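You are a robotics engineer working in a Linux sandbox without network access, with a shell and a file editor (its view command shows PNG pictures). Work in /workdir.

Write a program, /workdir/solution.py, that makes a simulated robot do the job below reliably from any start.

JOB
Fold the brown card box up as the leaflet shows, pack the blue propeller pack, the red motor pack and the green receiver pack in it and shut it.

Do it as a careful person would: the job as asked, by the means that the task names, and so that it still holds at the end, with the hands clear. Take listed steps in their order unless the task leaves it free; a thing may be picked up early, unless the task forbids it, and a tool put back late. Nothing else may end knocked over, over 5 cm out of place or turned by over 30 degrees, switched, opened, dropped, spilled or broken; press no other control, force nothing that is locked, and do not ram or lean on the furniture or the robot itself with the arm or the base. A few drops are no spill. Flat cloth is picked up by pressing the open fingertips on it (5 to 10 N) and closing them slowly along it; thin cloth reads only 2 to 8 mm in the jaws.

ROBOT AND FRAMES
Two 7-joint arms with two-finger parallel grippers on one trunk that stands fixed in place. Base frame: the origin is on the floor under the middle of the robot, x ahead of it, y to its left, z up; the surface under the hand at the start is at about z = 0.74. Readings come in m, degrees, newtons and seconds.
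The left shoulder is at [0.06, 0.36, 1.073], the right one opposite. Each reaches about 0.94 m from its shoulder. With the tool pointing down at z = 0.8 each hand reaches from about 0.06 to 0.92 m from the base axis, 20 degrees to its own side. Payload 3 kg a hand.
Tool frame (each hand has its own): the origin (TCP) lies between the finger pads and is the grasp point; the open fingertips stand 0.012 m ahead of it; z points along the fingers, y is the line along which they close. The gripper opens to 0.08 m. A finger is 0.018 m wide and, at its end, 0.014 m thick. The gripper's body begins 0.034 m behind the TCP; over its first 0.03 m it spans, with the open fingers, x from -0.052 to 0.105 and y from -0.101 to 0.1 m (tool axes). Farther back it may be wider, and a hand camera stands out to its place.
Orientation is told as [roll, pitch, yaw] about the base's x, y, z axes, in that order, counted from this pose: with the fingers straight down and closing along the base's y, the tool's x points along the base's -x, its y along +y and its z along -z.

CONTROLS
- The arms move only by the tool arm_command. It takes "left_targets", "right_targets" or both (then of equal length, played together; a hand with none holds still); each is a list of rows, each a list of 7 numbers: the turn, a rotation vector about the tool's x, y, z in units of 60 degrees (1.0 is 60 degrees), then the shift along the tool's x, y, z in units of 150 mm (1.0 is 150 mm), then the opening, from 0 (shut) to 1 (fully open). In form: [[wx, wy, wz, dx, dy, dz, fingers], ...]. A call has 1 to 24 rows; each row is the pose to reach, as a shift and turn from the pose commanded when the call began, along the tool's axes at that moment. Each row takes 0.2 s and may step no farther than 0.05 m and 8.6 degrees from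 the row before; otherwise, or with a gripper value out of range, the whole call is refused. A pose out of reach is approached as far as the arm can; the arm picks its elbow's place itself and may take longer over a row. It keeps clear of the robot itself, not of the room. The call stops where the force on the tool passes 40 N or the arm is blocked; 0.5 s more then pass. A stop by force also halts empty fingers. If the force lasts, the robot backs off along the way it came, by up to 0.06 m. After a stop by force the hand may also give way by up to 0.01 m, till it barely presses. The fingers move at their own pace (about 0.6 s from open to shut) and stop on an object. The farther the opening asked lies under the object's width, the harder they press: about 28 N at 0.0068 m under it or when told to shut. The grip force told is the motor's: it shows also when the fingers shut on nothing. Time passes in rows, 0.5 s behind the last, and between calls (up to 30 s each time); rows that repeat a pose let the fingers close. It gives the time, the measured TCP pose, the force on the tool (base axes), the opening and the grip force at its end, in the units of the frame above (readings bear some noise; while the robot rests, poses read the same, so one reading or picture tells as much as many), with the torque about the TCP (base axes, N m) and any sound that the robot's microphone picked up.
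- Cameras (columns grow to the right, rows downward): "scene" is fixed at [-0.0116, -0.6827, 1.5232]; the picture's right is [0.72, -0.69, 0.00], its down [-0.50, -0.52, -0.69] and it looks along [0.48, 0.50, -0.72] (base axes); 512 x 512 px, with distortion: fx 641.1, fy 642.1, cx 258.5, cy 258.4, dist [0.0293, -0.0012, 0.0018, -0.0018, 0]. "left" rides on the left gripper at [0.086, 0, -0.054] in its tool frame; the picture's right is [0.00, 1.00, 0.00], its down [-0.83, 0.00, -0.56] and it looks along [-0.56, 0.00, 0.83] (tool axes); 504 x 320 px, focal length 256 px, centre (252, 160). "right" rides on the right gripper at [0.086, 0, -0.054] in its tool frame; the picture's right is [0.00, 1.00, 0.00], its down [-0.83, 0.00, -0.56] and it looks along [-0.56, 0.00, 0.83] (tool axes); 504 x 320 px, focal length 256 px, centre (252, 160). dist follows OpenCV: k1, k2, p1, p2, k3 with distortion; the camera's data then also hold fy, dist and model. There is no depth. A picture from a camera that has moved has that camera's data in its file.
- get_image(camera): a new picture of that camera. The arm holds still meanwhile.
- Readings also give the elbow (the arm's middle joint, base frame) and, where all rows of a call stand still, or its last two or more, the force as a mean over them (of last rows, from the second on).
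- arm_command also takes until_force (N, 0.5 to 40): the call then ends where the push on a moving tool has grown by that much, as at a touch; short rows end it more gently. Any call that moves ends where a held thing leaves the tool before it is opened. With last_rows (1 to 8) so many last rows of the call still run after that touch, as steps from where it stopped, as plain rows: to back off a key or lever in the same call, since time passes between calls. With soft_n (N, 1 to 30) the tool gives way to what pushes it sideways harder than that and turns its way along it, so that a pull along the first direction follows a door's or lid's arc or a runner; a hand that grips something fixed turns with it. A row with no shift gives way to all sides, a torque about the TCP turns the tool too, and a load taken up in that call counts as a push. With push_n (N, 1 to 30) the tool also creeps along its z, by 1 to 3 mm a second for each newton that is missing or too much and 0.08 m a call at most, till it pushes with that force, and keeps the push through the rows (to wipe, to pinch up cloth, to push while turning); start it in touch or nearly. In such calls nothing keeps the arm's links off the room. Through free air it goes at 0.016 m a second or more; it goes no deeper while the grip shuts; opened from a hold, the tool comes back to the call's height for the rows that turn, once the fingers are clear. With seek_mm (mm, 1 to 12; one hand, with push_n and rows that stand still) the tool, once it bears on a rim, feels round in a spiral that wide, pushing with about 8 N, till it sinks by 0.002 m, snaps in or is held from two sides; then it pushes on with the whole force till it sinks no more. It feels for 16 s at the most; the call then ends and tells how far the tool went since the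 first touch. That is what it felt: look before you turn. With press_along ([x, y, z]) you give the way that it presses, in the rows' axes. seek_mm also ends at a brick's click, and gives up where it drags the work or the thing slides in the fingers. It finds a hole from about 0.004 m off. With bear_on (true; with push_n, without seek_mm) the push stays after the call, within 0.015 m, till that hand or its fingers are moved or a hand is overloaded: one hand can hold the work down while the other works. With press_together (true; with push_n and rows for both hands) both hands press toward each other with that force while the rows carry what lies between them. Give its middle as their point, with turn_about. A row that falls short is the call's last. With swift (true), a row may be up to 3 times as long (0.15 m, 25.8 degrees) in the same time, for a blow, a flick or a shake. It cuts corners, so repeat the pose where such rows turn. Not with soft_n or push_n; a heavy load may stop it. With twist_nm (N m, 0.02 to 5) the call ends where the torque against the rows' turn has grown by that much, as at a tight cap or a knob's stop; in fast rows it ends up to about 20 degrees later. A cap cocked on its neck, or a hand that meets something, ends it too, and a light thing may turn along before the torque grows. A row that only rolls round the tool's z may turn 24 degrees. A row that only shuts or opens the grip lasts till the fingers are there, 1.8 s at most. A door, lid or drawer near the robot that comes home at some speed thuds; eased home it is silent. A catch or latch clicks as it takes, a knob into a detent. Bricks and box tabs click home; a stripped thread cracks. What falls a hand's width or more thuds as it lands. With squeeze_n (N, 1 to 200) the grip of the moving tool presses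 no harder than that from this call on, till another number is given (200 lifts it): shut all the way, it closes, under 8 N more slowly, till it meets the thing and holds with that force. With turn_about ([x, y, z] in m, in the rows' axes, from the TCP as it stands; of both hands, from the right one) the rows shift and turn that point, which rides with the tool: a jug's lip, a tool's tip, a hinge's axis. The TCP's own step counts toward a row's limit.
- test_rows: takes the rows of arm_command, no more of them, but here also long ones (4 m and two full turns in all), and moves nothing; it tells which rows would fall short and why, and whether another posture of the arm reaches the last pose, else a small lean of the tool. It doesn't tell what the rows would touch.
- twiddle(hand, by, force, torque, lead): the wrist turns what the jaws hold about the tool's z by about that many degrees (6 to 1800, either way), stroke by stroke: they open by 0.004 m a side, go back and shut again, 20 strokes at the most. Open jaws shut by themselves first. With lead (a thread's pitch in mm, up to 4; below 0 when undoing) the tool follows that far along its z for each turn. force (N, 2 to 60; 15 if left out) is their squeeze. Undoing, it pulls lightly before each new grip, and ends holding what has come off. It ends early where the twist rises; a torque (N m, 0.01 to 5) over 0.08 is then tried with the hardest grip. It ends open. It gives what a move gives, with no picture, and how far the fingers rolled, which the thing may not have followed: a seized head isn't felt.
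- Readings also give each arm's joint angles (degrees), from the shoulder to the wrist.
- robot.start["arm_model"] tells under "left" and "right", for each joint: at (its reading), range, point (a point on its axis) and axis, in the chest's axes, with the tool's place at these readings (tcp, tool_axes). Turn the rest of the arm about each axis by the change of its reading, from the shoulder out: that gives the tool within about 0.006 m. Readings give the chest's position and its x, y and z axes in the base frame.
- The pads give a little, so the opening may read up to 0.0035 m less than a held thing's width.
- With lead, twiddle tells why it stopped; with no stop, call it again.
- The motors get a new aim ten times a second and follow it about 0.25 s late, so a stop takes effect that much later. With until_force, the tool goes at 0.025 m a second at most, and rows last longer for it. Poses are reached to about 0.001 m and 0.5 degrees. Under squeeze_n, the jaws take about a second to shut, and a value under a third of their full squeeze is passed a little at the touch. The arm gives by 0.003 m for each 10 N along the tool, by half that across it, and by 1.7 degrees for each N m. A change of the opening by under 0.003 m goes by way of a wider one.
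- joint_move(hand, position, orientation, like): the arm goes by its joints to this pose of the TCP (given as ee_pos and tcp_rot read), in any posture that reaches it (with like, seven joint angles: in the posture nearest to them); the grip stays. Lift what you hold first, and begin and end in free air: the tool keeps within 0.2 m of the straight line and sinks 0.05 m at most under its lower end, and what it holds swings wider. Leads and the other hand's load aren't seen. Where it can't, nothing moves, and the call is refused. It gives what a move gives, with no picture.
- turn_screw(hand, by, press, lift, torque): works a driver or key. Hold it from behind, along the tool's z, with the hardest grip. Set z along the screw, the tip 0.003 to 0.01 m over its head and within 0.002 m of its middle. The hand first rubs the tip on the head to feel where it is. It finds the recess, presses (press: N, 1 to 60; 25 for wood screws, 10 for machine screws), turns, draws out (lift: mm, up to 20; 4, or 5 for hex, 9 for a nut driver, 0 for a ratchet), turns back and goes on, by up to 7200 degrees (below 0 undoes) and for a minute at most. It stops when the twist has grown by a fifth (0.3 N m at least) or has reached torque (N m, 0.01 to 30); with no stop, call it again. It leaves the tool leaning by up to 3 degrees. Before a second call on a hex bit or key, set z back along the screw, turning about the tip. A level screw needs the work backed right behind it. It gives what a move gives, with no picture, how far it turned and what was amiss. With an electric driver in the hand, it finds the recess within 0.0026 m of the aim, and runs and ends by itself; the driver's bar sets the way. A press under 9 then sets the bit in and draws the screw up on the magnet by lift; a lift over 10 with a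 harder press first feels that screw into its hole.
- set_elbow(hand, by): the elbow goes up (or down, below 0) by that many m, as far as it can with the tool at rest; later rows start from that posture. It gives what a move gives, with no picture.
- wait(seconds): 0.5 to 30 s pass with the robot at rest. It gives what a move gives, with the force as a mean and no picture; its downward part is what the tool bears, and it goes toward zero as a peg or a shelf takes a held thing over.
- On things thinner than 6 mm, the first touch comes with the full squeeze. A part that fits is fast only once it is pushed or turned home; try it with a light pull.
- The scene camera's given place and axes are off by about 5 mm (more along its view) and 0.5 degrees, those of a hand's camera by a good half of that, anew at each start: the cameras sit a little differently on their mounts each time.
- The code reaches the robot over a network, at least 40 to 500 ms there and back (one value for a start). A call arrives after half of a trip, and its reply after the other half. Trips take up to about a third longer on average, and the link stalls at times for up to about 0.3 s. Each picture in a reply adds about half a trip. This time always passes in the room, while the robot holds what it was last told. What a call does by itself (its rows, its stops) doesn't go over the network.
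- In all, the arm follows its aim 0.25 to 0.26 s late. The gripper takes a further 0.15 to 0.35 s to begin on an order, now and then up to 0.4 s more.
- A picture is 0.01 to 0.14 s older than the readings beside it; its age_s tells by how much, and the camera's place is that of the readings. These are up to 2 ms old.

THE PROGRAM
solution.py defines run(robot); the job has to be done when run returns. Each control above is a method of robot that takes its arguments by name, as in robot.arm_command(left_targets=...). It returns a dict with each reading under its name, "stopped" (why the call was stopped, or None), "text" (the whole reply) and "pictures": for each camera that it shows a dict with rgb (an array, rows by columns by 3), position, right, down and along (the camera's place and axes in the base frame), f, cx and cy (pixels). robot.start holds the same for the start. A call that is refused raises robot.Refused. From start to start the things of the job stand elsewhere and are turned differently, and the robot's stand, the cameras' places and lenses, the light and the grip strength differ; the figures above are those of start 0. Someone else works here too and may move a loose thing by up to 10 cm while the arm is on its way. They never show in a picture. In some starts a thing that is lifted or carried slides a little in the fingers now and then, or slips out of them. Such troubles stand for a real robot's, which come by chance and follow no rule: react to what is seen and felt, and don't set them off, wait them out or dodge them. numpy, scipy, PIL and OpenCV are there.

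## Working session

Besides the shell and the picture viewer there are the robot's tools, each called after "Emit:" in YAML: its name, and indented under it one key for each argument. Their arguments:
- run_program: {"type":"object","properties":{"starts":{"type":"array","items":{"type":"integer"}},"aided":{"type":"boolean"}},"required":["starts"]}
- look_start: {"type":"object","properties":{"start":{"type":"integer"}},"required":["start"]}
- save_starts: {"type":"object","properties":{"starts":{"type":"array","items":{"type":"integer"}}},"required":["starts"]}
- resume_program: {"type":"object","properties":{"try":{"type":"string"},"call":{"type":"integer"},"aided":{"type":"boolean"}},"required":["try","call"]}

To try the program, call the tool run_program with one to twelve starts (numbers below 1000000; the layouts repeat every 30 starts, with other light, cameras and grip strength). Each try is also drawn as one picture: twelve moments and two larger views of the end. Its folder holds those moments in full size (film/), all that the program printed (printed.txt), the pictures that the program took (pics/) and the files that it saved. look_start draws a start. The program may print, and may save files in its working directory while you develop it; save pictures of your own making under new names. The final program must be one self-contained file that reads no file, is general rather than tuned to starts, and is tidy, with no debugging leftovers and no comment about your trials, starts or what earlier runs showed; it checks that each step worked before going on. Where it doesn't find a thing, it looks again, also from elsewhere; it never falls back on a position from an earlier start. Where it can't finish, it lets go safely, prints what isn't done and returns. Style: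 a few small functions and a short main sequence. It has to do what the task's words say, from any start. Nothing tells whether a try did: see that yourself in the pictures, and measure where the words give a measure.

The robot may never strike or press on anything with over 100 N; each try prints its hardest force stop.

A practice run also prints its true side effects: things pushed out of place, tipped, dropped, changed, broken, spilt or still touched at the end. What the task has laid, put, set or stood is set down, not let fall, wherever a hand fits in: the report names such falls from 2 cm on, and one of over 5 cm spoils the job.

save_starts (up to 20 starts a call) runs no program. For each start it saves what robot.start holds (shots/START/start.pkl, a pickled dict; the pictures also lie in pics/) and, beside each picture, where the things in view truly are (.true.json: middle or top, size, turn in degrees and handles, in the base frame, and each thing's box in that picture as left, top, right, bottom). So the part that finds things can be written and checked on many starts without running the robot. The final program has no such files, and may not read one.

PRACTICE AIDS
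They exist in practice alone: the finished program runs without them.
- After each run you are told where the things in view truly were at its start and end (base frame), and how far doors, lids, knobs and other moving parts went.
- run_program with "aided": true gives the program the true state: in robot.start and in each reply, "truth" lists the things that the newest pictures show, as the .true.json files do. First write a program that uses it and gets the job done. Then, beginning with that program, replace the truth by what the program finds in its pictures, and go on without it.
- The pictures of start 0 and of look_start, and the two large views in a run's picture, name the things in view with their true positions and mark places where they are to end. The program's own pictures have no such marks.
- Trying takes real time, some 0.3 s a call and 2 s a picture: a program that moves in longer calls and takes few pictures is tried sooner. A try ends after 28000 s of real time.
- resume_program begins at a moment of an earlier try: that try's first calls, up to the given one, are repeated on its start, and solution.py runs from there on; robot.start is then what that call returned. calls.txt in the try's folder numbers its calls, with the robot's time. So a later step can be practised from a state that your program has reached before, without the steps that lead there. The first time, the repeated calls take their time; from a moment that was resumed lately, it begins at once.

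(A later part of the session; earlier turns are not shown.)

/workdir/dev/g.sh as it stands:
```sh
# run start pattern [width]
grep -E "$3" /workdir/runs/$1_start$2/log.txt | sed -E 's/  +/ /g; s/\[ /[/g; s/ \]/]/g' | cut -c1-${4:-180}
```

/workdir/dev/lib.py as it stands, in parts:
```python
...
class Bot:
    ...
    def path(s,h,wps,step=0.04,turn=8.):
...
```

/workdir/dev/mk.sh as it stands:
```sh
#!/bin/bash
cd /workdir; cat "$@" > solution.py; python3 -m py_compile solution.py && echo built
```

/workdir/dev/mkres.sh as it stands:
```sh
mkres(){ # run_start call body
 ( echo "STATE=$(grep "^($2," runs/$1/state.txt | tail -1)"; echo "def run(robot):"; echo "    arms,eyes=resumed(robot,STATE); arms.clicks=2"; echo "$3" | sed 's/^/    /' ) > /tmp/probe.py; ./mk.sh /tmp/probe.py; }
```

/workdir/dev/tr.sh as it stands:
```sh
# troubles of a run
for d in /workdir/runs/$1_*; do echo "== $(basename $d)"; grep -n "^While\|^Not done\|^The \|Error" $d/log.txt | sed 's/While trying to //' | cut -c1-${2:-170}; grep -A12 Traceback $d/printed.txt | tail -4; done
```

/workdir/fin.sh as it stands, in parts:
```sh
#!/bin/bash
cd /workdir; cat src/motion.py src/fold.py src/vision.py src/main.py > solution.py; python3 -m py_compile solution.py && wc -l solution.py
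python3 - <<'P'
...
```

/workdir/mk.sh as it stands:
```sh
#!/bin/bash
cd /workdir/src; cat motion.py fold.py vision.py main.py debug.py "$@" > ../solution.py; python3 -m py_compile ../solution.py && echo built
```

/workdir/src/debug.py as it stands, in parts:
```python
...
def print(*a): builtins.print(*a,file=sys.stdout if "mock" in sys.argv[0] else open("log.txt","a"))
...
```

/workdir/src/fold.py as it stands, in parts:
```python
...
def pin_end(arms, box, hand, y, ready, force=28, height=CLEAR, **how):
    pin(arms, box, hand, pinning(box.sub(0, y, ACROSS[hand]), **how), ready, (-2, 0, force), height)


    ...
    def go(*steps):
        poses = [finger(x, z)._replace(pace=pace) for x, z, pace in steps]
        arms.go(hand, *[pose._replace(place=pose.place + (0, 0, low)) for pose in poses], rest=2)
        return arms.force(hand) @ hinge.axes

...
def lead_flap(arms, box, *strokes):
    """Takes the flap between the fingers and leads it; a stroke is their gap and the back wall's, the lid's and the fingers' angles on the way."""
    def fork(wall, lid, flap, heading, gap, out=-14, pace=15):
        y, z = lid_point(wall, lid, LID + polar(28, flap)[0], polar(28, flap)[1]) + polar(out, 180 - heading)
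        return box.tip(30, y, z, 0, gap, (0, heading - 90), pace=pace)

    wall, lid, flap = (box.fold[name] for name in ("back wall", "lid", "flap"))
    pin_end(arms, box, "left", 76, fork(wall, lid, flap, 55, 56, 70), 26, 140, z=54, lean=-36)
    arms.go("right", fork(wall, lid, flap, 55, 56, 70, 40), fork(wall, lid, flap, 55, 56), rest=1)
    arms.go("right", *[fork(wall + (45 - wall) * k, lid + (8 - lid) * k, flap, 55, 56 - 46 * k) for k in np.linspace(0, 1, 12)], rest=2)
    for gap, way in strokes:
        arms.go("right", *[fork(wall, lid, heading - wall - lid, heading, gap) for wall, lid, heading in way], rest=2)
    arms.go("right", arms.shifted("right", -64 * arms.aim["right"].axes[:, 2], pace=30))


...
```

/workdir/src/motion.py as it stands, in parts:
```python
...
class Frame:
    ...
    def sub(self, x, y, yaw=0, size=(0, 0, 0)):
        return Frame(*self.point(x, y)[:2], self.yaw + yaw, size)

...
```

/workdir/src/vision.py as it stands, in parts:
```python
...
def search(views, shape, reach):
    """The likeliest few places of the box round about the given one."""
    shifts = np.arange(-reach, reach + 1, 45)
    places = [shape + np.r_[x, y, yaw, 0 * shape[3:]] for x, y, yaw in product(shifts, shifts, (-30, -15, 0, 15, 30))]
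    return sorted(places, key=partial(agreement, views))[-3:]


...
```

View /tmp/a.png

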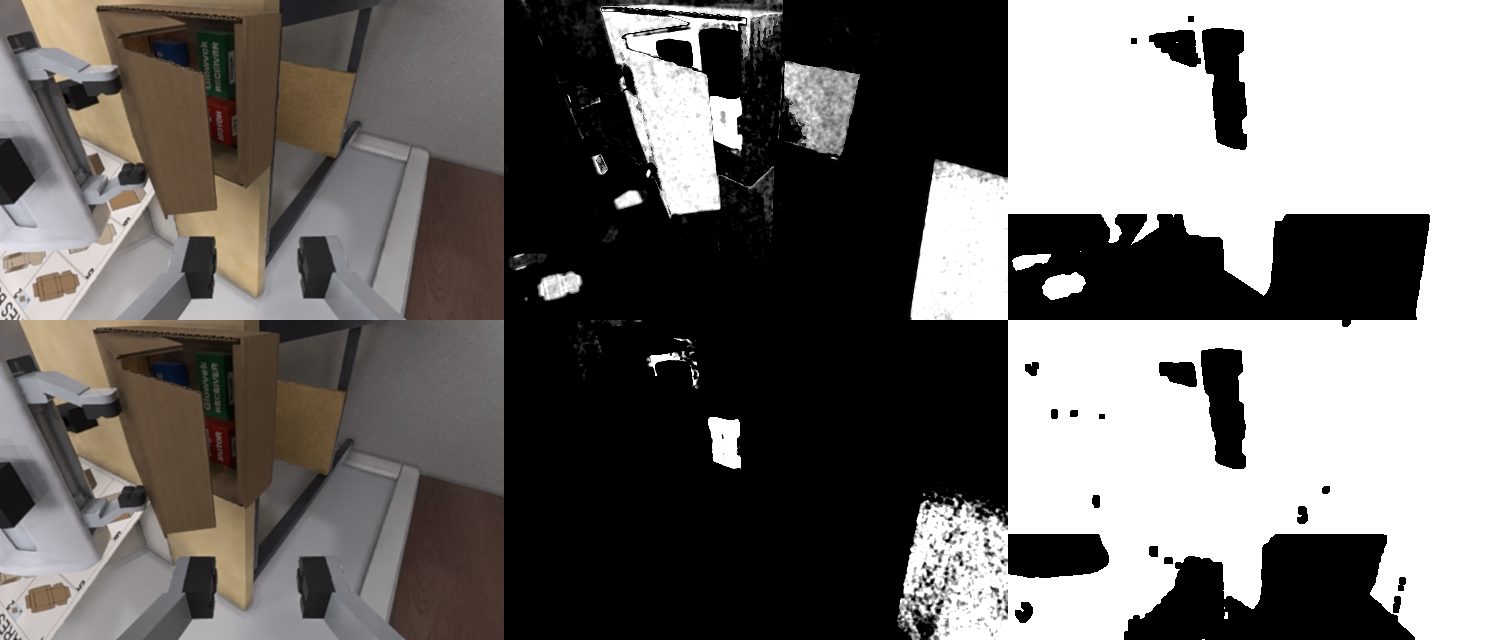

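```bash
cd /workdir; ./mk.sh
```

```text
built
```

Emit:
run_program:
  starts: [313,315]
  aided: true

```text
start 313: the program ran to its end; ended at 1119 s after 444 calls; force stops 0; side effects: none; picture: runs/144_start313/film.png
truly, at the start (base frame, m): brown card box middle [0.396, -0.158, 0.741], turned 173.0 degrees; blue propeller pack middle [0.332, 0.1, 0.749], turned -175.0 degrees; brown card box inside top [0.396, -0.16, 0.743], turned 173.0 degrees; red motor pack middle [0.425, 0.094, 0.75], turned 38.0 degrees; green receiver pack middle [0.537, 0.042, 0.748], turned 158.0 degrees; box leaflet middle [0.649, -0.22, 0.873], turned -90.0 degrees; brown card box left back ear middle [0.478, -0.281, 0.741], turned to 0.0 degrees (shut 90.0, open 0.0); brown card box left lid wing middle [0.453, -0.39, 0.741], turned to 0.0 degrees (shut 90.0, open 0.0); brown card box inner wall middle [0.418, 0.01, 0.741], turned to 0.0 degrees (shut 90.0, open 0.0); brown card box lid middle [0.368, -0.375, 0.741], turned to 0.0 degrees (shut 90.0, open 0.0); brown card box back wall middle [0.381, -0.269, 0.741], turned to -0.0 degrees (shut 90.0, open 0.0); brown card box left side middle [0.492, -0.171, 0.741], turned to -0.0 degrees (shut 90.0, open 0.0); brown card box left front ear middle [0.507, -0.059, 0.741], turned to -0.0 degrees (shut 90.0, open 0.0); brown card box wall top middle [0.414, -0.018, 0.741], turned to -0.0 degrees (shut 90.0, open 0.0); brown card box front wall middle [0.411, -0.047, 0.741], turned to -0.0 degrees (shut 90.0, open 0.0); brown card box lid flap middle [0.354, -0.477, 0.741], turned to 0.0 degrees (shut 90.0, open 0.0)
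truly, at the end (base frame, m): brown card box middle [0.368, 0.071, 0.741], turned -180.0 degrees; brown card box wall top middle [0.367, 0.155, 0.792], turned to 91.4 degrees (shut 90.0, open 0.0); brown card box lid flap middle [0.367, 0.146, 0.773], turned to 87.5 degrees (shut 90.0, open 0.0); brown card box front wall middle [0.367, 0.158, 0.767], turned to 89.4 degrees (shut 90.0, open 0.0); brown card box inner wall middle [0.367, 0.151, 0.767], turned to 87.8 degrees (shut 90.0, open 0.0); brown card box lid middle [0.368, 0.064, 0.793], turned to 92.1 degrees (shut 90.0, open 0.0); brown card box left side middle [0.44, 0.072, 0.767], turned to 89.3 degrees (shut 90.0, open 0.0); brown card box back wall middle [0.368, -0.016, 0.767], turned to 87.5 degrees (shut 90.0, open 0.0); brown card box right lid wing middle [0.301, 0.067, 0.773], turned to 90.0 degrees (shut 90.0, open 0.0); brown card box right side middle [0.296, 0.071, 0.767], turned to 89.3 degrees (shut 90.0, open 0.0); box leaflet middle [0.649, -0.22, 0.873], turned -90.0 degrees
truly, parts that move: brown card box left back ear turns from 90 (shut) to 0 (open) degrees: 0 at the start, 0 to 168.6 on the way, 89.4 at the end; brown card box left lid wing turns from 90 (shut) to 0 (open) degrees: 0 at the start, 0 to 172 on the way, 89.6 at the end; brown card box inner wall turns from 90 (shut) to 0 (open) degrees: 0 at the start, 0 to 109.1 on the way, 87.8 at the end; brown card box lid turns from 90 (shut) to 0 (open) degrees: 0 at the start, -2.2 to 92.1 on the way, 92.1 at the end; brown card box back wall turns from 90 (shut) to 0 (open) degrees: -0 at the start, -0.8 to 90.5 on the way, 87.5 at the end; brown card box left side turns from 90 (shut) to 0 (open) degrees: -0 at the start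, -0 to 124 on the way, 89.3 at the end; brown card box left front ear turns from 90 (shut) to 0 (open) degrees: -0 at the start, -0 to 170 on the way, 89.6 at the end; brown card box wall top turns from 90 (shut) to 0 (open) degrees: -0 at the start, -0.2 to 97.6 on the way, 91.4 at the end

start 315: the program ran to its end; ended at 1133 s after 536 calls; force stops 20, the hardest at 54 N; side effects: none; picture: runs/144_start315/film.png
truly, at the start (base frame, m): brown card box middle [0.385, -0.247, 0.741], turned 173.0 degrees; blue propeller pack middle [0.318, 0.078, 0.749], turned 40.0 degrees; brown card box inside top [0.385, -0.249, 0.743], turned 173.0 degrees; red motor pack middle [0.305, -0.019, 0.75], turned 68.0 degrees; green receiver pack middle [0.414, 0.064, 0.748], turned -136.0 degrees; brown card box inner wall middle [0.404, -0.079, 0.741], turned to 0.0 degrees (shut 90.0, open 0.0); brown card box wall top middle [0.401, -0.107, 0.741], turned to -0.0 degrees (shut 90.0, open 0.0); brown card box left front ear middle [0.494, -0.146, 0.741], turned to -0.0 degrees (shut 90.0, open 0.0); brown card box front wall middle [0.398, -0.136, 0.741], turned to -0.0 degrees (shut 90.0, open 0.0); box leaflet middle [0.649, -0.27, 0.873], turned -90.0 degrees; brown card box left side middle [0.482, -0.258, 0.741], turned to -0.0 degrees (shut 90.0, open 0.0); brown card box left back ear middle [0.469, -0.369, 0.741], turned to 0.0 degrees (shut 90.0, open 0.0); brown card box back wall middle [0.372, -0.359, 0.741], turned to -0.0 degrees (shut 90.0, open 0.0); brown card box right front ear middle [0.301, -0.124, 0.741], turned to -0.0 degrees (shut 90.0, open 0.0); brown card box right side middle [0.288, -0.236, 0.741], turned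 to -0.0 degrees (shut 90.0, open 0.0); brown card box right back ear middle [0.276, -0.347, 0.741], turned to 0.0 degrees (shut 90.0, open 0.0)
truly, at the end (base frame, m): brown card box middle [0.369, 0.044, 0.741], turned 179.0 degrees; brown card box wall top middle [0.371, 0.127, 0.793], turned to 86.3 degrees (shut 90.0, open 0.0); brown card box lid flap middle [0.371, 0.119, 0.774], turned to 87.9 degrees (shut 90.0, open 0.0); brown card box inner wall middle [0.371, 0.123, 0.768], turned to 92.9 degrees (shut 90.0, open 0.0); brown card box front wall middle [0.371, 0.13, 0.767], turned to 89.4 degrees (shut 90.0, open 0.0); brown card box lid middle [0.369, 0.037, 0.793], turned to 91.7 degrees (shut 90.0, open 0.0); brown card box left lid wing middle [0.437, 0.039, 0.774], turned to 87.8 degrees (shut 90.0, open 0.0); brown card box back wall middle [0.368, -0.044, 0.767], turned to 87.6 degrees (shut 90.0, open 0.0); brown card box left side middle [0.441, 0.042, 0.767], turned to 89.2 degrees (shut 90.0, open 0.0); brown card box right lid wing middle [0.302, 0.041, 0.774], turned to 89.3 degrees (shut 90.0, open 0.0); brown card box right side middle [0.298, 0.045, 0.767], turned to 89.2 degrees (shut 90.0, open 0.0); box leaflet middle [0.649, -0.27, 0.873], turned -90.0 degrees
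truly, parts that move: brown card box inner wall turns from 90 (shut) to 0 (open) degrees: 0 at the start, 0 to 109.3 on the way, 92.9 at the end; brown card box wall top turns from 90 (shut) to 0 (open) degrees: -0 at the start, -0.2 to 97.4 on the way, 86.3 at the end; brown card box left front ear turns from 90 (shut) to 0 (open) degrees: -0 at the start, -0 to 166.5 on the way, 89.6 at the end; brown card box front wall turns from 90 (shut) to 0 (open) degrees: -0 at the start, -0.5 to 90.5 on the way, 89.4 at the end; brown card box left side turns from 90 (shut) to 0 (open) degrees: -0 at the start, -0 to 126.4 on the way, 89.2 at the end; brown card box left back ear turns from 90 (shut) to 0 (open) degrees: 0 at the start, 0 to 166.1 on the way, 90 at the end; brown card box back wall turns from 90 (shut) to 0 (open) degrees: -0 at the start, -0.8 to 90.5 on the way, 87.6 at the end; brown card box right front ear turns from 90 (shut) to 0 (open) degrees: -0 at the start, -0 to 166.5 on the way, 89.6 at the end
```

```bash
cd /workdir; cat dev/c.sh; cat dev/l.sh; grep -n "SEE" runs/144_start313/printed.txt | tail -22 | cut -c1-170; bash dev/tr.sh 144 | cut -c1-200 | head -30
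```

```text
bash /workdir/dev/g.sh $1 $2 "${3:-.}" 400 | sed -E 's/ (fs|FW|ns|wt|iw|nbe|fbe)=-?[0-9]+//g; s/; the commanded.*//; s/\(the readings.*//; s/ B\[.*//; s/\[.stopped in row/stop/' | cut -c1-${4:-150}
sed -E 's/; the commanded.*//; s/\(the readings.*//; s/\[.stopped in row/stop/; s/the force on the tool passed its//; s/ (fs|ns)=[0-9]+//g' /workdir/runs/$1_*/log.txt | cut -c1-${2:-150}
== 144_start313
411:The box is folded, packed and shut.
== 144_start315
74:lay the blank straight: a move was stopped: stopped in row 7 (left hand): the force on the tool passed its limit at 44 N (the readings are from after the stop); the co
88:lay the blank straight: a move was stopped: stopped in row 7 (left hand): the force on the tool passed its limit at 46 N (the readings are from after the stop); the co
116:lay the blank straight: a move was stopped: stopped in row 7 (left hand): the force on the tool passed its limit at 54 N (the readings are from after the stop); the c
130:lay the blank straight: a move was stopped: stopped in row 7 (left hand): the force on the tool passed its limit at 44 N (the readings are from after the stop); the c
144:lay the blank straight: a move was stopped: stopped in row 7 (left hand): the force on the tool passed its limit at 44 N (the readings are from after the stop); the c
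290:turn up the flap's edge: a move was stopped: stopped in row 5 (left hand): the arm was blocked (hand on something outside); the commanded pose is now the measured one
503:The box is folded, packed and shut.
```

```bash
cd /workdir; grep "SEE" runs/144_start313/log.txt | tail -18 | sed -E 's/ (fs|FW|ns|wt|iw|nbe|fbe|ffe|nfe)=-?[0-9]+//g' | cut -c1-150; sed -n '60,76p' runs/144_start315/log.txt | sed -E 's/; the commanded.*//; s/\(the readings.*//' | cut -c1-220
```

```text
SEE[274] box True 0.9 [367.3  18.7  -0.2] err [ 1.1 -0.5 -0.2] iw95/89 f12/0 B[157 104] R[237  55] G[170  23]
SEE[301] box True 0.88 [365.6  19.2  -0.8] err [0.9 0.  0.1] iw95/89 bw24 f12/0 nw26/16 B[157 105] R[238  57] G[171  24]
SEE[317] box True 0.9 [364.8  24.2  -0.8] err [ 1.  -0.6 -0. ] iw95/89 bw23 f0/-0 fw92/90 nw26/16 B[158 100] R[239  51] G[172  19]
SEE[335] box True 0.88 [367.1  28.9  -1.3] err [ 1.5  0.2 -0.3] bw22 f3/0 nw91/90 B[155  97] R[236  49] G[170  16]
SEE[350] box True 0.91 [369.   55.1  -0.8] err [1.3 1.  0. ] iw95/88 bw20 f55/56 B[154  69] R[235  21] G[169 -11]
SEE[363] box True 0.89 [369.7  54.4  -0.7] err [ 1.7 -0.3 -0.1] wt85/91 iw95/88 bw27/32 l6/-1 f13/18 B[154  70] R[235  21] G[168 -11]
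SEE[376] box True 0.9 [370.1  54.7  -0.7] err [ 1.5  0.1 -0.3] wt85/91 iw95/88 bw23/28 l6/-0 f55/58 B[153  69] R[234  21] G[168 -11]
SEE[379] blue True [370.1  54.7  -0.7] err [ 1.4  0.1 -0.3] wt85/91 iw95/88 l6/-0 B[154  69] R[234  21] G[168 -11]
SEE[389] blue True [370.1  54.7  -0.7] err [ 1.5  0.1 -0.3] wt85/91 iw95/88 B[  2 -40] R[234  21] G[168 -11]
SEE[392] box True 0.91 [370.1  54.9  -0.7] err [ 1.5  0.2 -0.3] wt85/91 iw95/88 l6/-0 B[  0 -39] R[234  21] G[167 -12]
SEE[395] red True [370.1  54.9  -0.7] err [ 1.5  0.2 -0.3] wt85/91 iw95/88 l6/-0 B[  0 -39] R[234  20] G[168 -12]
SEE[405] red True [370.1  54.9  -0.7] err [ 1.5  0.3 -0.3] wt85/91 iw95/88 B[  1 -42] R[34 24] G[167 -11]
SEE[408] box True 0.9 [370.   54.5  -0.5] err [ 1.3 -0.1 -0.2] wt85/91 iw95/88 l6/-0 B[  1 -39] R[33 26] G[167 -11]
SEE[411] green True [370.   54.5  -0.5] err [ 1.3 -0.1 -0.2] wt85/91 iw95/88 l6/-0 B[  1 -39] R[33 26] G[168 -12]
SEE[421] green True [370.   54.5  -0.5] err [ 1.4 -0.1 -0.2] wt85/91 iw95/88 B[  3 -42]![ 3.9 -2.1] R[39 25]![ 7.3 -0.1] G[-21  26]![ 6.1 -0.6]
SEE[424] box True 0.9 [369.7  54.5  -0.5] err [ 1.  -0.2 -0.2] wt85/91 iw95/88 l6/-0 B[  0 -39] R[34 27] G[-26  24]
SEE[433] box True 0.93 [371.   65.5   0.1] err [ 1.7 -0.6  0.8] wt85/92 iw95/88 bw90 l62/62 B[ -1 -50]![ -0.3 -10.1] R[33 15]![  0.6 -10.3] G[-25  22]
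SEE[444] box True 0.86 [368.7  70.3   0.2] err [ 1.1 -1.1 -0.2] wt85/91 iw95/88 bw87/88 l89/92 f87/88 B[  1 -54]![  0.7 -15.1] R[35 10]![  2.6 -18.3] 
[68] shove_blank:287 R[  -0.2 -224.3    2.5] g60.1/0 F[ 0 -1  3] b[  6 127   0]-2  
[69] shove_blank:287 R[  -0.7 -196.6    2.7] g60.1/0 F[0 0 4] b[  9 154   0]-2  
[70] shove_blank:287 R[  -0.4 -204.9    1.7] g60.1/0 F[1 0 0] b[  9 152   0]-2  
[71] travel:215 L[ 19.1 100.5 169.5] g80.0/0 F[-1 -1 -1] R[  21.9 -189.7  169.7] g79.9/0 F[0 0 0] b[  9 152   0]-2  
SEE[73] box True 0.95 [377.7 -92.   -2.3] err [ 0.4  0.6 -0.1] B[181 169] R[108 186] G[223 109]
[74] travel:215 L[ 90.  163.   89.4] g0.2/22 F[0 0 0] R[-139.6 -109.5   90.5] g0.0/24 F[-1  0  0] b[-1 -1  0]0  
[75] square_blank:273 L[ 90.5 163.9  20.6] g1.1/0 F[ 0  0 -1] R[-139.8 -110.2   22.7] g0.0/24 F[1 0 0] b[-1 -1  0]0  ['stopped in row 4 (left hand): the force on the tool passed its limit at 40 N 
[76] square_blank:273 b[-1 -1  0]0  
[77] square_blank:273 L[ 91.1 162.8  20.3] g0.0/0 F[0 0 0] R[-139.4 -109.8    7.5] g0.0/24 F[0 0 0] b[-1 -1  0]0  ['stopped in row 6 (left hand): the force on the tool passed its limit at 46 N 
[78] square_blank:273 b[-1 -1  0]0  
[79] square_blank:273 L[ 91.4 162.   20.1] g0.0/0 F[-1 -1  4] R[-138.8 -109.7    7.8] g0.0/24 F[0 0 0] b[-1 -1  0]0  ['stopped in row 7 (left hand): the force on the tool passed its limit at 43 N 
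[80] square_blank:273 lF[-1  0  5] b[-1 -1  0]0  
[81] square_blank:273 L[ 91.9 161.5  20.1] g0.0/0 F[0 0 4] R[-138.9 -110.3    7.2] g0.0/24 F[-1  0  0] b[-1 -1  0]0  ['stopped in row 7 (left hand): the force on the tool passed its limit at 44 N 
[82] square_blank:273 lF[-1  0  6] b[-1 -1  0]0  
While trying to lay the blank straight: a move was stopped: stopped in row 7 (left hand): the force on the tool passed its limit at 44 N 
[83] let_go:1226 L[ 92.1 161.5  20.1] g0.0/1 F[-1  0  5] b[-1 -1  0]0  
[84] let_go:1226 lF[-1  1  5] R[-139.  -110.4    7.2] g0.0/24 F[0 0 0] b[-1 -1  0]0  
```

```bash
cd /workdir; F='s/; the commanded.*//; s/\(the readings.*//; s/ (fs|FW|ns|wt|iw|nbe|fbe|ffe|nfe)=-?[0-9]+//g; s/ B\[.*//'; awk '/^SEE\[2[0-9][0-9]\]/{p=1} p' runs/144_start313/log.txt | sed -E "$F" | grep -E "SEE|lift_lid|lead_flap" | head -40 | cut -c1-170; echo; awk '/^SEE\[335\]/{p=1} p' runs/144_start313/log.txt | sed -E "$F" | head -8 | cut -c1-170
```

```text
SEE[205] box True 0.95 [365.6  15.1   0.1] err [0.9 0.2 0.2]
SEE[226] box True 0.89 [365.5  15.1  -0. ] err [ 0.6 -0.2 -0. ]
[229] lift_lid:482 lF[-2  2 21] R[   0.2 -307.1   94. ] g63.6/0 F[ 0 -1  0] b[-1  1  2]0 t2 l=10 f=28 
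[230] lift_lid:482 lF[-2  1 21] R[  -0.1 -219.   194.3] g63.5/0 F[ 0 -1  0] b[-1  1  2]0 t2 l=13 f=28 
[231] lift_lid:483 lF[-2  0 22] R[   0.4 -360.3   26.7] g63.4/0 F[-1  0  0] b[-1  1  0]0 f=24 
[232] lift_lid:483 lF[-1  0 21] R[   0.6 -364.8   92.5] g63.4/0 F[-1  0  0] b[-1  1  0]0 f=24 
SEE[235] box True 0.91 [366.3  15.8   0.1] err [ 1.1 -0.3  0.1] bw12 l0/-1
[239] lead_flap:494 lF[-2 -1 27] R[  30.5 -312.2   50.3] g55.4/0 F[-1  0  0] b[-1  0 -1]-0 f=24 
[240] lead_flap:495 lF[-2  0 27] R[  30.  -220.5  182.6] g10.4/0 F[ 0 -1  1] b[-1  0  0]-0 l=11 f=21 
[241] lead_flap:497 lF[-2 -1 27] R[ 30.1 -51.9 225.3] g6.2/1 F[-1  0  0] b[-1  0  0]-0 l=10 f=-3 
[242] lead_flap:497 lF[-2  0 27] R[  29.7 -214.8  188.7] g9.9/0 F[0 0 0] b[0 0 0]-0 l=2 f=-2 
[243] lead_flap:497 lF[-1  0 27] R[  30.3 -276.8  124. ] g50.4/0 F[0 0 0] b[ 0  0 -1]-0 f=-2 
[244] lead_flap:498 lF[-1 -1 26] R[  30.6 -313.9  177. ] g50.4/0 F[-1  1  0] b[ 0  0 -1]-0 f=-2 
SEE[247] box True 0.86 [365.9  16.9   0.3] err [ 0.8 -0.3  0.2] iw95/89 bw31 l0/-1 f12/-2
SEE[274] box True 0.9 [367.3  18.7  -0.2] err [ 1.1 -0.5 -0.2] iw95/89 f12/0
SEE[301] box True 0.88 [365.6  19.2  -0.8] err [0.9 0.  0.1] iw95/89 bw24 f12/0 nw26/16
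SEE[317] box True 0.9 [364.8  24.2  -0.8] err [ 1.  -0.6 -0. ] iw95/89 bw23 f0/-0 fw92/90 nw26/16
SEE[335] box True 0.88 [367.1  28.9  -1.3] err [ 1.5  0.2 -0.3] bw22 f3/0 nw91/90
[339] lead_flap:494 lF[-5 -1 29] R[  29.3 -301.3   83.2] g55.9/0 F[ 0 -1  1] b[-1  0  0]0 fw=90 l=-2 nw=90 
[340] lead_flap:495 lF[-4 -1 28] R[  29.1 -228.7  179.6] g10.2/0 F[0 0 0] b[-1  0  0]0 fw=90 l=1 nw=90 
[341] lead_flap:497 R[  30.3 -278.8   99.6] g4.5/3 F[3 0 0] b[2 2 0]-1 fw=90 f=80 nw=90 ['stopped in row 11 (right hand): the held thing left the tool
[342] lead_flap:497 b[1 2 0]-1 fw=90 f=80 nw=90 
[343] lead_flap:497 L[ 0.5 74.6 52.3] g79.5/0 F[ 0 -4 11] R[  30.2 -286.9   61. ] g5.2/5 F[0 0 0] b[1 4 2]0 t2 fw=90 f=110 nw=90 
[344] lead_flap:497 R[  30.  -188.   199.3] g8.4/0 F[0 0 0] b[ 0 24  0]0 fw=90 l=3 f=58 nw=90 
[345] lead_flap:497 R[  30.1 -251.5  150.2] g8.4/0 F[0 0 0] b[ 0 25  0]0 fw=90 f=56 nw=90 
[346] lead_flap:497 R[  29.6 -265.5  133.3] g49.5/0 F[0 0 0] b[ 0 25  0]0 fw=90 f=56 nw=90 
[347] lead_flap:498 R[  29.2 -268.4  197.6] g49.5/0 F[-1  0  0] b[ 0 25  0]0 fw=90 f=56 
SEE[350] box True 0.91 [369.   55.1  -0.8] err [1.3 1.  0. ] iw95/88 bw20 f55/56
[355] lead_flap:494 lF[-2  0 25] R[  30.1 -287.7   89.7] g55.6/0 F[-1  0 -1] b[-1 -1 -1]-0 fw=90 f=56 nw=90 
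[356] lead_flap:495 lF[-2  0 26] R[  29.5 -204.5  182.3] g10.0/1 F[ 0 -1  1] b[-1 -1  0]-0 fw=90 l=3 f=20 nw=90 
[357] lead_flap:497 lF[-2  2 26] R[ 30.4 -51.7 225.1] g6.2/3 F[2 0 0] b[-1 -1  3]-0 t2 fw=90 l=8 f=-3 nw=90 
[358] lead_flap:497 lF[-1 -1 25] R[  29.9 -215.2  188.6] g9.8/0 F[ 0  0 -1] b[-1 -1  0]-0 fw=90 l=2 f=18 nw=90 
[359] lead_flap:497 lF[-1  0 26] R[  30.3 -277.6  125.3] g49.8/0 F[0 0 0] b[-1 -1 -1]-0 fw=90 f=18 nw=90 
[360] lead_flap:498 lF[-1  1 25] R[  30.3 -313.4  177. ] g49.8/0 F[0 0 0] b[-1 -1 -1]-0 fw=90 f=18 
SEE[363] box True 0.89 [369.7  54.4  -0.7] err [ 1.7 -0.3 -0.1] wt85/91 iw95/88 bw27/32 l6/-1 f13/18
[367] lead_flap:494 lF[-3 -2 26] R[  29.  -280.9  122.6] g55.9/0 F[0 0 0] b[-2  0  0]-0 fw=90 f=18 nw=90 
[368] lead_flap:495 lF[-2 -1 25] R[  29.1 -224.6  181.7] g9.9/0 F[0 0 0] b[-2  0  0]-0 fw=90 l=1 f=20 nw=90 
[369] lead_flap:497 lF[-2  0 25] R[  30.9 -288.    61.5] g4.6/1 F[ 0 -3  1] b[-1  1  0]-0 fw=90 f=112 nw=90 
[370] lead_flap:497 lF[-1  0 24] R[  30.4 -188.8  198.8] g8.5/0 F[0 0 1] b[-1  1  0]-0 fw=90 l=3 f=64 nw=90 
[371] lead_flap:497 lF[-1  0 24] R[  30.3 -251.6  149.7] g8.5/0 F[ 0 -1  0] b[-1  1  0]-0 fw=90 f=64 nw=90 

SEE[335] box True 0.88 [367.1  28.9  -1.3] err [ 1.5  0.2 -0.3] bw22 f3/0 nw91/90
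[336] travel:215 L[  0.5  75.2 140.4] g79.5/0 F[ 0  0 -1] R[  29.3 -350.   151.5] g55.9/0 F[0 1 0] b[-1  0  0]0 fw=90 l=-2 nw=90 
[337] pin:249 L[-0.1 74.9 59. ] g79.5/0 F[-3  1 19] b[-1  0  0]0 fw=90 
[338] pin:253 L[-0.1 74.6 58.8] g79.5/0 F[-6 -1 28] b[-1  0  0]0 fw=90 
[339] lead_flap:494 lF[-5 -1 29] R[  29.3 -301.3   83.2] g55.9/0 F[ 0 -1  1] b[-1  0  0]0 fw=90 l=-2 nw=90 
[340] lead_flap:495 lF[-4 -1 28] R[  29.1 -228.7  179.6] g10.2/0 F[0 0 0] b[-1  0  0]0 fw=90 l=1 nw=90 
[341] lead_flap:497 R[  30.3 -278.8   99.6] g4.5/3 F[3 0 0] b[2 2 0]-1 fw=90 f=80 nw=90 ['stopped in row 11 (right hand): the held thing left the tool
[342] lead_flap:497 b[1 2 0]-1 fw=90 f=80 nw=90 
```

```bash
cd /workdir; python3 - <<'E'
import re,glob
for f in sorted(glob.glob('runs/137_*/log.txt')+glob.glob('runs/144_*/log.txt')):
    L=open(f).read().split('\n'); out=[]
    for i,l in enumerate(L):
        if 'lead_flap' in l and 'lead_flap' not in L[i-1]:
            m=re.search(r'L\[\s*(\S+)\s+(\S+)\s+(\S+)\s*\].*?F\[([^\]]*)\].*b\[([^\]]*)\]',L[i-1])
            j=i
            while 'lead_flap' in L[j]: j+=1
            e=re.search(r'b\[([^\]]*)\]',L[j-1]); stops=sum('stopped' in x for x in L[i:j])
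            if m: out.append(f"y{float(m[2])-float(m[5].split()[1]):.1f} F{','.join(m[4].split())} end{e[1].split()[1]} s{stops}")
    print(f[5:17],' | '.join(out))
E
grep -B4 -A3 "blocked" runs/144_start315/log.txt | cut -c1-200 | head -12
```

```text
137_start264 y75.4 F-5,0,27 end-1 s0 | y78.9 F-1,-1,24 end-1 s1
137_start265 y77.3 F-1,0,26 end0 s0 | y75.4 F-3,0,24 end1 s0
137_start266 y76.4 F-1,0,26 end-1 s0 | y75.1 F-3,1,26 end25 s1
137_start267 y75.3 F-3,-1,25 end0 s0 | y77.3 F-3,0,25 end2 s3
137_start268 y76.0 F-2,0,26 end-1 s0 | y77.8 F-2,0,25 end1 s1
137_start270 
137_start271 y76.7 F-2,0,27 end-1 s0 | y77.6 F-1,0,26 end1 s1
137_start275 y75.3 F-3,0,26 end84 s1 | y77.3 F-1,0,25 end-2 s0 | y75.6 F-3,-1,27 end-1 s0 | y75.3 F-2,-1,26 end3 s1
137_start276 y75.1 F-3,0,27 end0 s0 | y76.2 F-4,0,28 end1 s1
137_start277 y76.3 F-4,0,26 end89 s1 | y77.6 F-2,0,26 end-1 s0 | y77.8 F-4,0,25 end3 s3
137_start278 y76.2 F-1,0,26 end-1 s0 | y74.1 F-4,1,25 end22 s1
137_start280 y74.8 F-4,-1,28 end0 s0 | y74.6 F-2,0,25 end22 s1
144_start313 y75.2 F-3,0,28 end0 s0 | y74.6 F-6,-1,28 end25 s1 | y76.3 F-2,0,26 end-1 s0 | y75.3 F-2,0,25 end1 s0
144_start315 y76.7 F-4,0,27 end-1 s0 | y78.0 F-4,1,24 end0 s0
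[306] travel:215 L[  14.5 -200.3   91.6] g79.8/0 F[0 1 0] R[  15.4 -358.8   90.3] g0.0/24 F[0 1 0] b[-1  0  0]-0 wt=86 fs=89 ns=89 
[307] pin:249 L[  15.3 -200.7    4.6] g79.9/0 F[-2  4 16] b[0 0 0]-0 iw=94 fs=89 ns=89 
[308] pin:253 L[  15.3 -200.6    4.5] g79.9/0 F[-4  7 24] b[0 0 1]-0 iw=94 fs=89 ns=89 
[309] pin:253 L[  15.3 -200.7    4.5] g79.9/1 F[-3  8 28] b[0 0 0]-0 iw=94 fs=89 ns=89 
[310] lift_edge:302 R[  15.9 -359.4   12. ] g0.0/24 F[0 1 0] b[0 0 0]-0 iw=94 fs=89 ns=89 ['stopped in row 5 (left hand): the arm was blocked (hand on something outside); the commanded pose is now the
[311] lift_edge:302 lF[-1 -1  3] b[0 0 0]-0 iw=94 fs=89 ns=89 
While trying to turn up the flap's edge: a move was stopped: stopped in row 5 (left hand): the arm was blocked (hand on something outside); the commanded pose is now the measured one
[312] let_go:1226 L[  15.5 -201.6    4.6] g79.7/0 F[-1 -1  3] b[0 0 0]-0 iw=94 fs=89 ns=89 
[313] let_go:1226 lF[ 0 -1  3] R[  15.8 -359.5   12. ] g0.0/24 F[0 0 0] b[0 0 0]-0 iw=94 fs=89 ns=89 
[314] travel:215 L[ 21.8 100.2 170.3] g79.7/0 F[ 1 -1  0] R[  22.4 -190.9  169.5] g80.0/0 F[ 0 -1  0] b[0 0 1]-0 iw=94 wt=86 FW=90 fs=89 
```

```bash
cd /workdir; F='s/; the commanded.*//; s/\(the readings.*//; s/ (fs|FW|ns|wt|iw|nbe|fbe|ffe|nfe|fw|nw)=-?[0-9]+//g; s/ B\[.*//'; for r in 137_start275 137_start277; do grep lead_flap runs/$r/log.txt | head -6 | tail -5| sed -E "$F" | cut -c1-170; done; for r in 137_start266 137_start278; do grep lead_flap runs/$r/log.txt | tail -8 | head -5| sed -E "$F" | cut -c1-170; done
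```

```text
[215] lead_flap:493 lF[-3  0 25] R[  29.6 -220.6  183.6] g9.8/1 F[ 1 -1  0] b[0 0 0]-0 l=11 f=21 
[216] lead_flap:493 lF[-3  0 25] R[  29.6 -220.8  183.4] g9.8/1 F[0 0 0] b[0 0 0]-0 l=11 f=21 
[217] lead_flap:495 R[  29.3 -163.4  215. ] g6.0/0 F[0 0 1] b[-2 77 22]1 t15 bw=31 f=1 ['stopped in row 7 (right hand): the held thing left the tool
[218] lead_flap:495 b[-2 76 22]1 t15 bw=31 f=1 
[219] lead_flap:495 L[ 1.1 76.3 50. ] g79.7/0 F[0 0 0] R[ 30.6 -51.5 226.6] g5.7/0 F[ 0 -1  0] b[ 0 92 11]1 t8 bw=60 l=10 f=3 
[227] lead_flap:493 lF[-1  1 26] R[  30.1 -220.6  182.4] g9.6/0 F[0 0 0] b[-1 -1  0]-0 l=11 f=13 
[228] lead_flap:493 lF[-2  0 25] R[  30.2 -220.7  182.4] g9.6/0 F[0 0 0] b[-1 -1  0]-0 l=11 f=13 
[229] lead_flap:495 R[  29.7 -144.3  220.5] g5.4/0 F[1 1 0] b[-3 95 18]1 t12 bw=34 f=10 ['stopped in row 10 (right hand): the held thing left the tool
[230] lead_flap:495 b[-3 95 18]1 t12 bw=35 f=11 
[231] lead_flap:495 L[-0.  76.2 51. ] g79.9/0 F[0 0 1] R[ 29.9 -51.7 225.7] g5.4/0 F[0 0 0] b[-3 92 12]1 t7 bw=60 l=8 f=11 
[313] lead_flap:493 lF[-2  1 26] R[  30.3 -228.9  179.1] g9.0/0 F[0 0 0] b[-2 -1 -1]0 l=2 
[314] lead_flap:495 R[  30.8 -268.1  128.4] g4.9/2 F[1 0 0] b[ 0  0 -1]0 l=1 f=53 ['stopped in row 8 (right hand): the held thing left the tool
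[315] lead_flap:495 b[ 0  0 -1]0 l=1 f=52 
[316] lead_flap:495 L[ 1.1 74.6 51.8] g79.9/0 F[ 0 -3  8] R[  30.8 -286.3   61.6] g6.2/6 F[0 1 0] b[1 5 1]0 t1 f=105 
[317] lead_flap:495 R[  29.9 -188.1  199.8] g8.1/0 F[0 0 0] b[-2 22 -1]1 l=3 f=55 
[296] lead_flap:493 lF[-3 -1 23] R[  28.9 -229.6  179. ] g10.3/0 F[0 0 0] b[-1  0 -1]0 l=4 f=7 
[297] lead_flap:495 R[  32.6 -276.2  105. ] g5.2/3 F[1 0 0] b[ 2  2 -1]0 l=3 f=73 ['stopped in row 10 (right hand): the held thing left the tool
[298] lead_flap:495 b[2 2 0]0 l=3 f=73 
[299] lead_flap:495 L[ 1.1 75.1 54.3] g80.0/0 F[ 0 -3 10] R[  29.8 -285.3   60.8] g5.7/4 F[0 0 0] b[ 1  5 -1]0 l=2 f=106 
[300] lead_flap:495 R[  29.9 -187.7  200.5] g9.2/0 F[0 0 0] b[-1 20 -1]1 l=5 f=57 
```

```bash
cd /workdir; python3 - <<'E'
import sys; sys.path.insert(0,'dev'); from ed import sub
sub('src/fold.py',[('''    pin_end(arms, box, "left", 76, fork(wall, lid, flap, 55, 56, 70), 26, 140, z=54, lean=-36)
''','''    pin_end(arms, box, "left", 78, fork(wall, lid, flap, 55, 56, 70), 26, 140, z=54, lean=-36)
    arms.go("left", arms.aim["left"], push_n=26, press_along=(-arms.aim["left"].axes[2]).tolist(), bear_on=True)
''')])
E
. dev/mkres.sh; mkres 144_start313 335 "fold_flap(arms,eyes.box)
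look_over(arms,eyes,{'flap':56,'back wall':30})
raise_back(arms,eyes.box)
look_over(arms,eyes,{'back wall': 32, 'lid': 3, 'flap': 8})
fold_flap(arms,eyes.box)
look_over(arms,eyes,{'flap':56,'back wall':30})"
```

```text
built
```

Emit:
resume_program:
  try: "144_start313"
  call: 335
  aided: true

```text
start 313: the program ran to its end; ended at 970 s after 49 calls; force stops 0; side effects: none; picture: runs/145_start313/film.png
truly, at the start (base frame, m): brown card box middle [0.396, -0.158, 0.741], turned 173.0 degrees; blue propeller pack middle [0.332, 0.1, 0.749], turned -175.0 degrees; brown card box inside top [0.396, -0.16, 0.743], turned 173.0 degrees; red motor pack middle [0.425, 0.094, 0.75], turned 38.0 degrees; green receiver pack middle [0.537, 0.042, 0.748], turned 158.0 degrees; box leaflet middle [0.649, -0.22, 0.873], turned -90.0 degrees; brown card box left back ear middle [0.478, -0.281, 0.741], turned to 0.0 degrees (shut 90.0, open 0.0); brown card box left lid wing middle [0.453, -0.39, 0.741], turned to 0.0 degrees (shut 90.0, open 0.0); brown card box inner wall middle [0.418, 0.01, 0.741], turned to 0.0 degrees (shut 90.0, open 0.0); brown card box lid middle [0.368, -0.375, 0.741], turned to 0.0 degrees (shut 90.0, open 0.0); brown card box back wall middle [0.381, -0.269, 0.741], turned to -0.0 degrees (shut 90.0, open 0.0); brown card box left side middle [0.492, -0.171, 0.741], turned to -0.0 degrees (shut 90.0, open 0.0); brown card box left front ear middle [0.507, -0.059, 0.741], turned to -0.0 degrees (shut 90.0, open 0.0); brown card box wall top middle [0.414, -0.018, 0.741], turned to -0.0 degrees (shut 90.0, open 0.0); brown card box front wall middle [0.411, -0.047, 0.741], turned to -0.0 degrees (shut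 90.0, open 0.0); brown card box lid flap middle [0.354, -0.477, 0.741], turned to 0.0 degrees (shut 90.0, open 0.0)
truly, at the end (base frame, m): brown card box middle [0.367, 0.034, 0.741], turned 179.0 degrees; blue propeller pack middle [0.524, 0.123, 0.749], turned 90.0 degrees; brown card box inside top [0.367, 0.032, 0.743], turned 179.0 degrees; red motor pack middle [0.604, 0.073, 0.75], turned -90.0 degrees; green receiver pack middle [0.537, 0.042, 0.748], turned 158.0 degrees; brown card box lid flap middle [0.362, -0.234, 0.87], turned to 51.4 degrees (shut 90.0, open 0.0); brown card box left lid wing middle [0.43, -0.16, 0.819], turned to 89.8 degrees (shut 90.0, open 0.0); brown card box lid middle [0.363, -0.168, 0.801], turned to 23.9 degrees (shut 90.0, open 0.0); brown card box right lid wing middle [0.296, -0.158, 0.819], turned to 90.3 degrees (shut 90.0, open 0.0); brown card box wall top middle [0.368, 0.118, 0.792], turned to 93.3 degrees (shut 90.0, open 0.0); brown card box left front ear middle [0.411, 0.117, 0.767], turned to 89.6 degrees (shut 90.0, open 0.0); brown card box front wall middle [0.368, 0.121, 0.767], turned to 89.5 degrees (shut 90.0, open 0.0); brown card box inner wall middle [0.368, 0.114, 0.767], turned to 85.9 degrees (shut 90.0, open 0.0); brown card box left back ear middle [0.408, -0.05, 0.767], turned to 90.1 degrees (shut 90.0, open 0.0); brown card box left side middle [0.438, 0.033, 0.767], turned to 89.6 degrees (shut 90.0, open 0.0); brown card box back wall middle [0.365, -0.078, 0.747], turned to 12.4 degrees (shut 90.0, open 0.0)
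truly, parts that move: brown card box left back ear turns from 90 (shut) to 0 (open) degrees: 0 at the start, 0 to 168.6 on the way, 90.1 at the end; brown card box left lid wing turns from 90 (shut) to 0 (open) degrees: 0 at the start, 0 to 172 on the way, 89.8 at the end; brown card box inner wall turns from 90 (shut) to 0 (open) degrees: 0 at the start, 0 to 109.1 on the way, 85.9 at the end; brown card box lid turns from 90 (shut) to 0 (open) degrees: 0 at the start, -2.2 to 61 on the way, 23.9 at the end; brown card box back wall turns from 90 (shut) to 0 (open) degrees: -0 at the start, -0.8 to 31.5 on the way, 12.4 at the end; brown card box left side turns from 90 (shut) to 0 (open) degrees: -0 at the start, -0 to 124 on the way, 89.6 at the end; brown card box left front ear turns from 90 (shut) to 0 (open) degrees: -0 at the start, -0 to 170 on the way, 89.6 at the end; brown card box wall top turns from 90 (shut) to 0 (open) degrees: -0 at the start, -0.2 to 97.6 on the way, 93.3 at the end
```

```bash
cd /workdir; cat > dev/f.sh <<'E'
sed -E 's/; the commanded.*//; s/\(the readings.*//; s/ (fs|FW|ns|wt|iw|nbe|fbe|ffe|nfe|fw|nw)=-?[0-9]+//g; s/ B\[.*//; s/\[.stopped in row/stop/' /workdir/runs/$1*/log.txt | grep -E "${2:-.}" | cut -c1-${3:-150}
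E
bash dev/f.sh 145
```

```text
[1] travel:215 L[ -0.3  77.8 140.1] g79.6/0 F[0 1 0] R[  29.5 -350.4  151.9] g56.0/0 F[ 0 -1 -1] b[-1  0  0]0 l=-2 
[2] pin:249 L[ 0.2 77.4 59.1] g79.5/0 F[-4  1 19] b[-1  0  0]0 
[3] pin:253 L[ 0.3 77.3 59. ] g79.5/0 F[-4  1 28] b[-1  0  0]0 
[4] lead_flap:494 L[ 0.3 77.3 59. ] g79.5/0 F[-2  0 28] b[-1  0  0]0 
[5] lead_flap:495 lF[-3  1 25] R[  29.6 -301.9   83.2] g56.0/0 F[0 0 0] b[-1  0  0]0 l=-2 
[6] lead_flap:496 lF[-2  1 26] R[  29.3 -228.5  180. ] g10.0/0 F[0 0 0] b[-1  0  1]0 l=1 
[7] lead_flap:498 lF[-1  0 24] R[  29.5 -254.9  151.5] g4.7/3 F[1 1 0] b[-1  0  1]0 f=32 l=2 stop 6 (right hand): the held thing left the tool
[8] lead_flap:498 lF[-2  0 25] b[-1  0  0]0 f=32 l=2 
[9] lead_flap:498 L[ 0.8 77.4 59.5] g79.5/0 F[2 1 4] R[  31.4 -276.9  104.5] g4.7/4 F[ 2 -1  0] b[2 2 1]-1 f=75 stop 10 (right hand): the held thing l
[10] lead_flap:498 lF[0 0 3] b[2 2 0]-1 f=75 
[11] lead_flap:498 L[ 0.4 77.4 59.4] g79.5/0 F[-3 -2 29] R[  30.2 -286.6   61.7] g4.7/3 F[ 0 -2  0] b[1 3 0]-1 f=110 stop 8 (right hand): the held thi
[12] lead_flap:498 lF[0 1 5] b[1 3 0]-1 f=110 
[13] lead_flap:498 L[ 0.7 77.9 58.9] g79.5/0 F[-2 -1 30] R[  30.1 -286.2   62. ] g4.2/2 F[ 0 -1 -1] b[1 3 0]-1 f=111 
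[14] lead_flap:498 lF[-2 -1 30] R[  29.7 -188.3  199.5] g8.8/0 F[0 0 0] b[1 3 0]-1 f=67 l=3 
[15] lead_flap:498 lF[-2 -1 29] R[  29.9 -251.1  150.4] g9.0/0 F[ 0 -1  0] b[1 3 0]-1 f=69 
[16] lead_flap:498 lF[-2 -1 29] R[  30.  -265.3  133.9] g50.3/0 F[0 0 0] b[1 3 0]-1 f=62 
[17] lead_flap:499 lF[-2  0 29] R[  30.3 -267.6  197.3] g50.3/0 F[ 0  0 -1] b[2 3 0]-1 f=62 
[18] travel:215 L[ 19.2 101.4 215.3] g79.8/0 F[ 0  0 -1] R[  25.5 -188.9  214.8] g80.0/0 F[0 0 0] b[1 4 0]-1 f=62 l=-1 
SEE[20] box True 0.91 [369.4  33.2  -1.8] err [ 1.6 -0.1  0.2] wt85/93 iw95/86 bw22 f62/62
[21] travel:215 L[  0.9  78.4 141.1] g79.8/0 F[-1  1  0] R[  29.9 -327.   167.9] g56.1/0 F[0 0 0] b[-1  0  0]-0 f=62 l=-1 
[22] pin:249 L[ 0.3 79.1 58.8] g79.6/0 F[-4  0 19] b[-1  0  0]-0 f=62 l=-1 
[23] pin:253 L[ 0.4 79.1 58.8] g79.6/0 F[-5  0 25] b[-1  0  0]-0 f=62 l=-1 
[24] lead_flap:494 L[ 0.5 79.1 58.8] g79.6/0 F[-5  1 26] b[-1  0  0]-0 f=62 l=-1 
[25] lead_flap:495 lF[-4  1 25] R[  29.8 -280.    99.1] g56.1/0 F[0 1 1] b[-1  0  0]-0 f=62 l=-1 
[26] lead_flap:496 lF[-4  1 25] R[  29.7 -201.1  183.1] g10.2/8 F[ 0 -2  3] b[-1  0  0]-0 f=14 l=61 
[27] lead_flap:498 lF[-5  1 26] R[  29.3 -212.1  188.3] g6.3/2 F[-1 -1  1] b[-1  0  0]-0 f=4 l=34 stop 3 (right hand): the held thing left the tool
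[28] lead_flap:498 lF[-4  1 25] b[0 0 0]-0 f=4 l=34 
[29] lead_flap:498 L[ 0.8 79.8 58.2] g79.7/0 F[ 2  2 33] R[ 30.1 -51.3 225.9] g6.5/2 F[-1 -1  0] b[0 0 2]-0 t2 f=-10 l=41 
[30] lead_flap:498 lF[ 2  1 33] R[  29.5 -215.1  188.3] g9.5/1 F[0 0 0] b[0 0 0]-0 f=11 l=30 
[31] lead_flap:498 lF[ 1  0 33] R[  30.1 -277.   124.5] g49.9/0 F[0 0 0] b[0 0 0]-0 f=11 l=24 
[32] lead_flap:499 lF[ 1  1 34] R[  31.5 -312.6  177.3] g49.9/0 F[0 0 0] b[0 0 0]-0 f=11 l=24 
[33] travel:215 L[ 13.9 101.1 212.3] g79.8/0 F[0 0 0] R[  24.3 -189.3  215. ] g79.9/0 F[0 0 0] b[-3  0  0]1 f=11 l=24 
SEE[35] box True 0.93 [367.6  32.8  -1. ] err [ 1.4 -0.5  0.1] wt85/93 iw95/86 bw24 l16/24 f22/11
[36] travel:215 L[ -0.4  77.7 140.1] g79.8/0 F[ 0  0 -1] R[  29.9 -310.6  208.9] g55.9/0 F[-1  1  0] b[-2  0  0]0 f=11 l=24 
[37] pin:249 L[ 0.4 76.7 59.1] g79.6/0 F[-1  0 19] b[-2  0  0]0 f=11 
[38] pin:253 L[ 0.5 76.3 59. ] g79.6/0 F[-5  0 25] b[-2  0  0]0 f=11 
[39] lead_flap:494 L[ 0.5 76.3 59. ] g79.6/0 F[-5  0 26] b[-1  0  0]0 f=11 
[40] lead_flap:495 lF[-4  0 25] R[  30.4 -263.2  140. ] g55.9/0 F[0 0 1] b[-1  0  0]0 f=11 l=24 
[41] lead_flap:496 lF[-2 -1 25] R[  29.8 -219.7  183.2] g9.7/0 F[0 0 0] b[-1  0  0]0 f=11 l=28 
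[42] lead_flap:498 lF[-2 -1 25] R[  30.9 -285.2   61.6] g4.8/4 F[0 0 1] b[-1  0  0]0 f=106 l=16 
[43] lead_flap:498 lF[-2  0 25] R[  30.2 -188.3  199.7] g9.5/0 F[0 0 0] b[-1  0  0]0 f=54 l=32 
[44] lead_flap:498 lF[-2  0 25] R[  30.9 -250.3  150.7] g9.5/1 F[0 0 0] b[-1  0  0]0 f=55 l=27 
[45] lead_flap:498 lF[-2  0 26] R[  31.  -264.7  134.1] g49.4/0 F[0 0 0] b[-1  0  0]0 f=51 l=25 
[46] lead_flap:499 lF[-3 -1 26] R[  31.2 -268.3  197.1] g49.4/0 F[0 0 0] b[-1  0  0]0 f=51 l=25 
[47] travel:215 L[ 18.8 100.2 216.1] g79.7/0 F[ 0 -1  0] R[  25.  -189.4  215. ] g79.9/0 F[-1  0  0] b[-1  1  0]0 f=51 l=24 
SEE[49] box True 0.93 [367.8  33.9  -1. ] err [ 1.1 -0.3 -0.1] wt85/93 iw95/86 bw17 l16/24 f57/51
```

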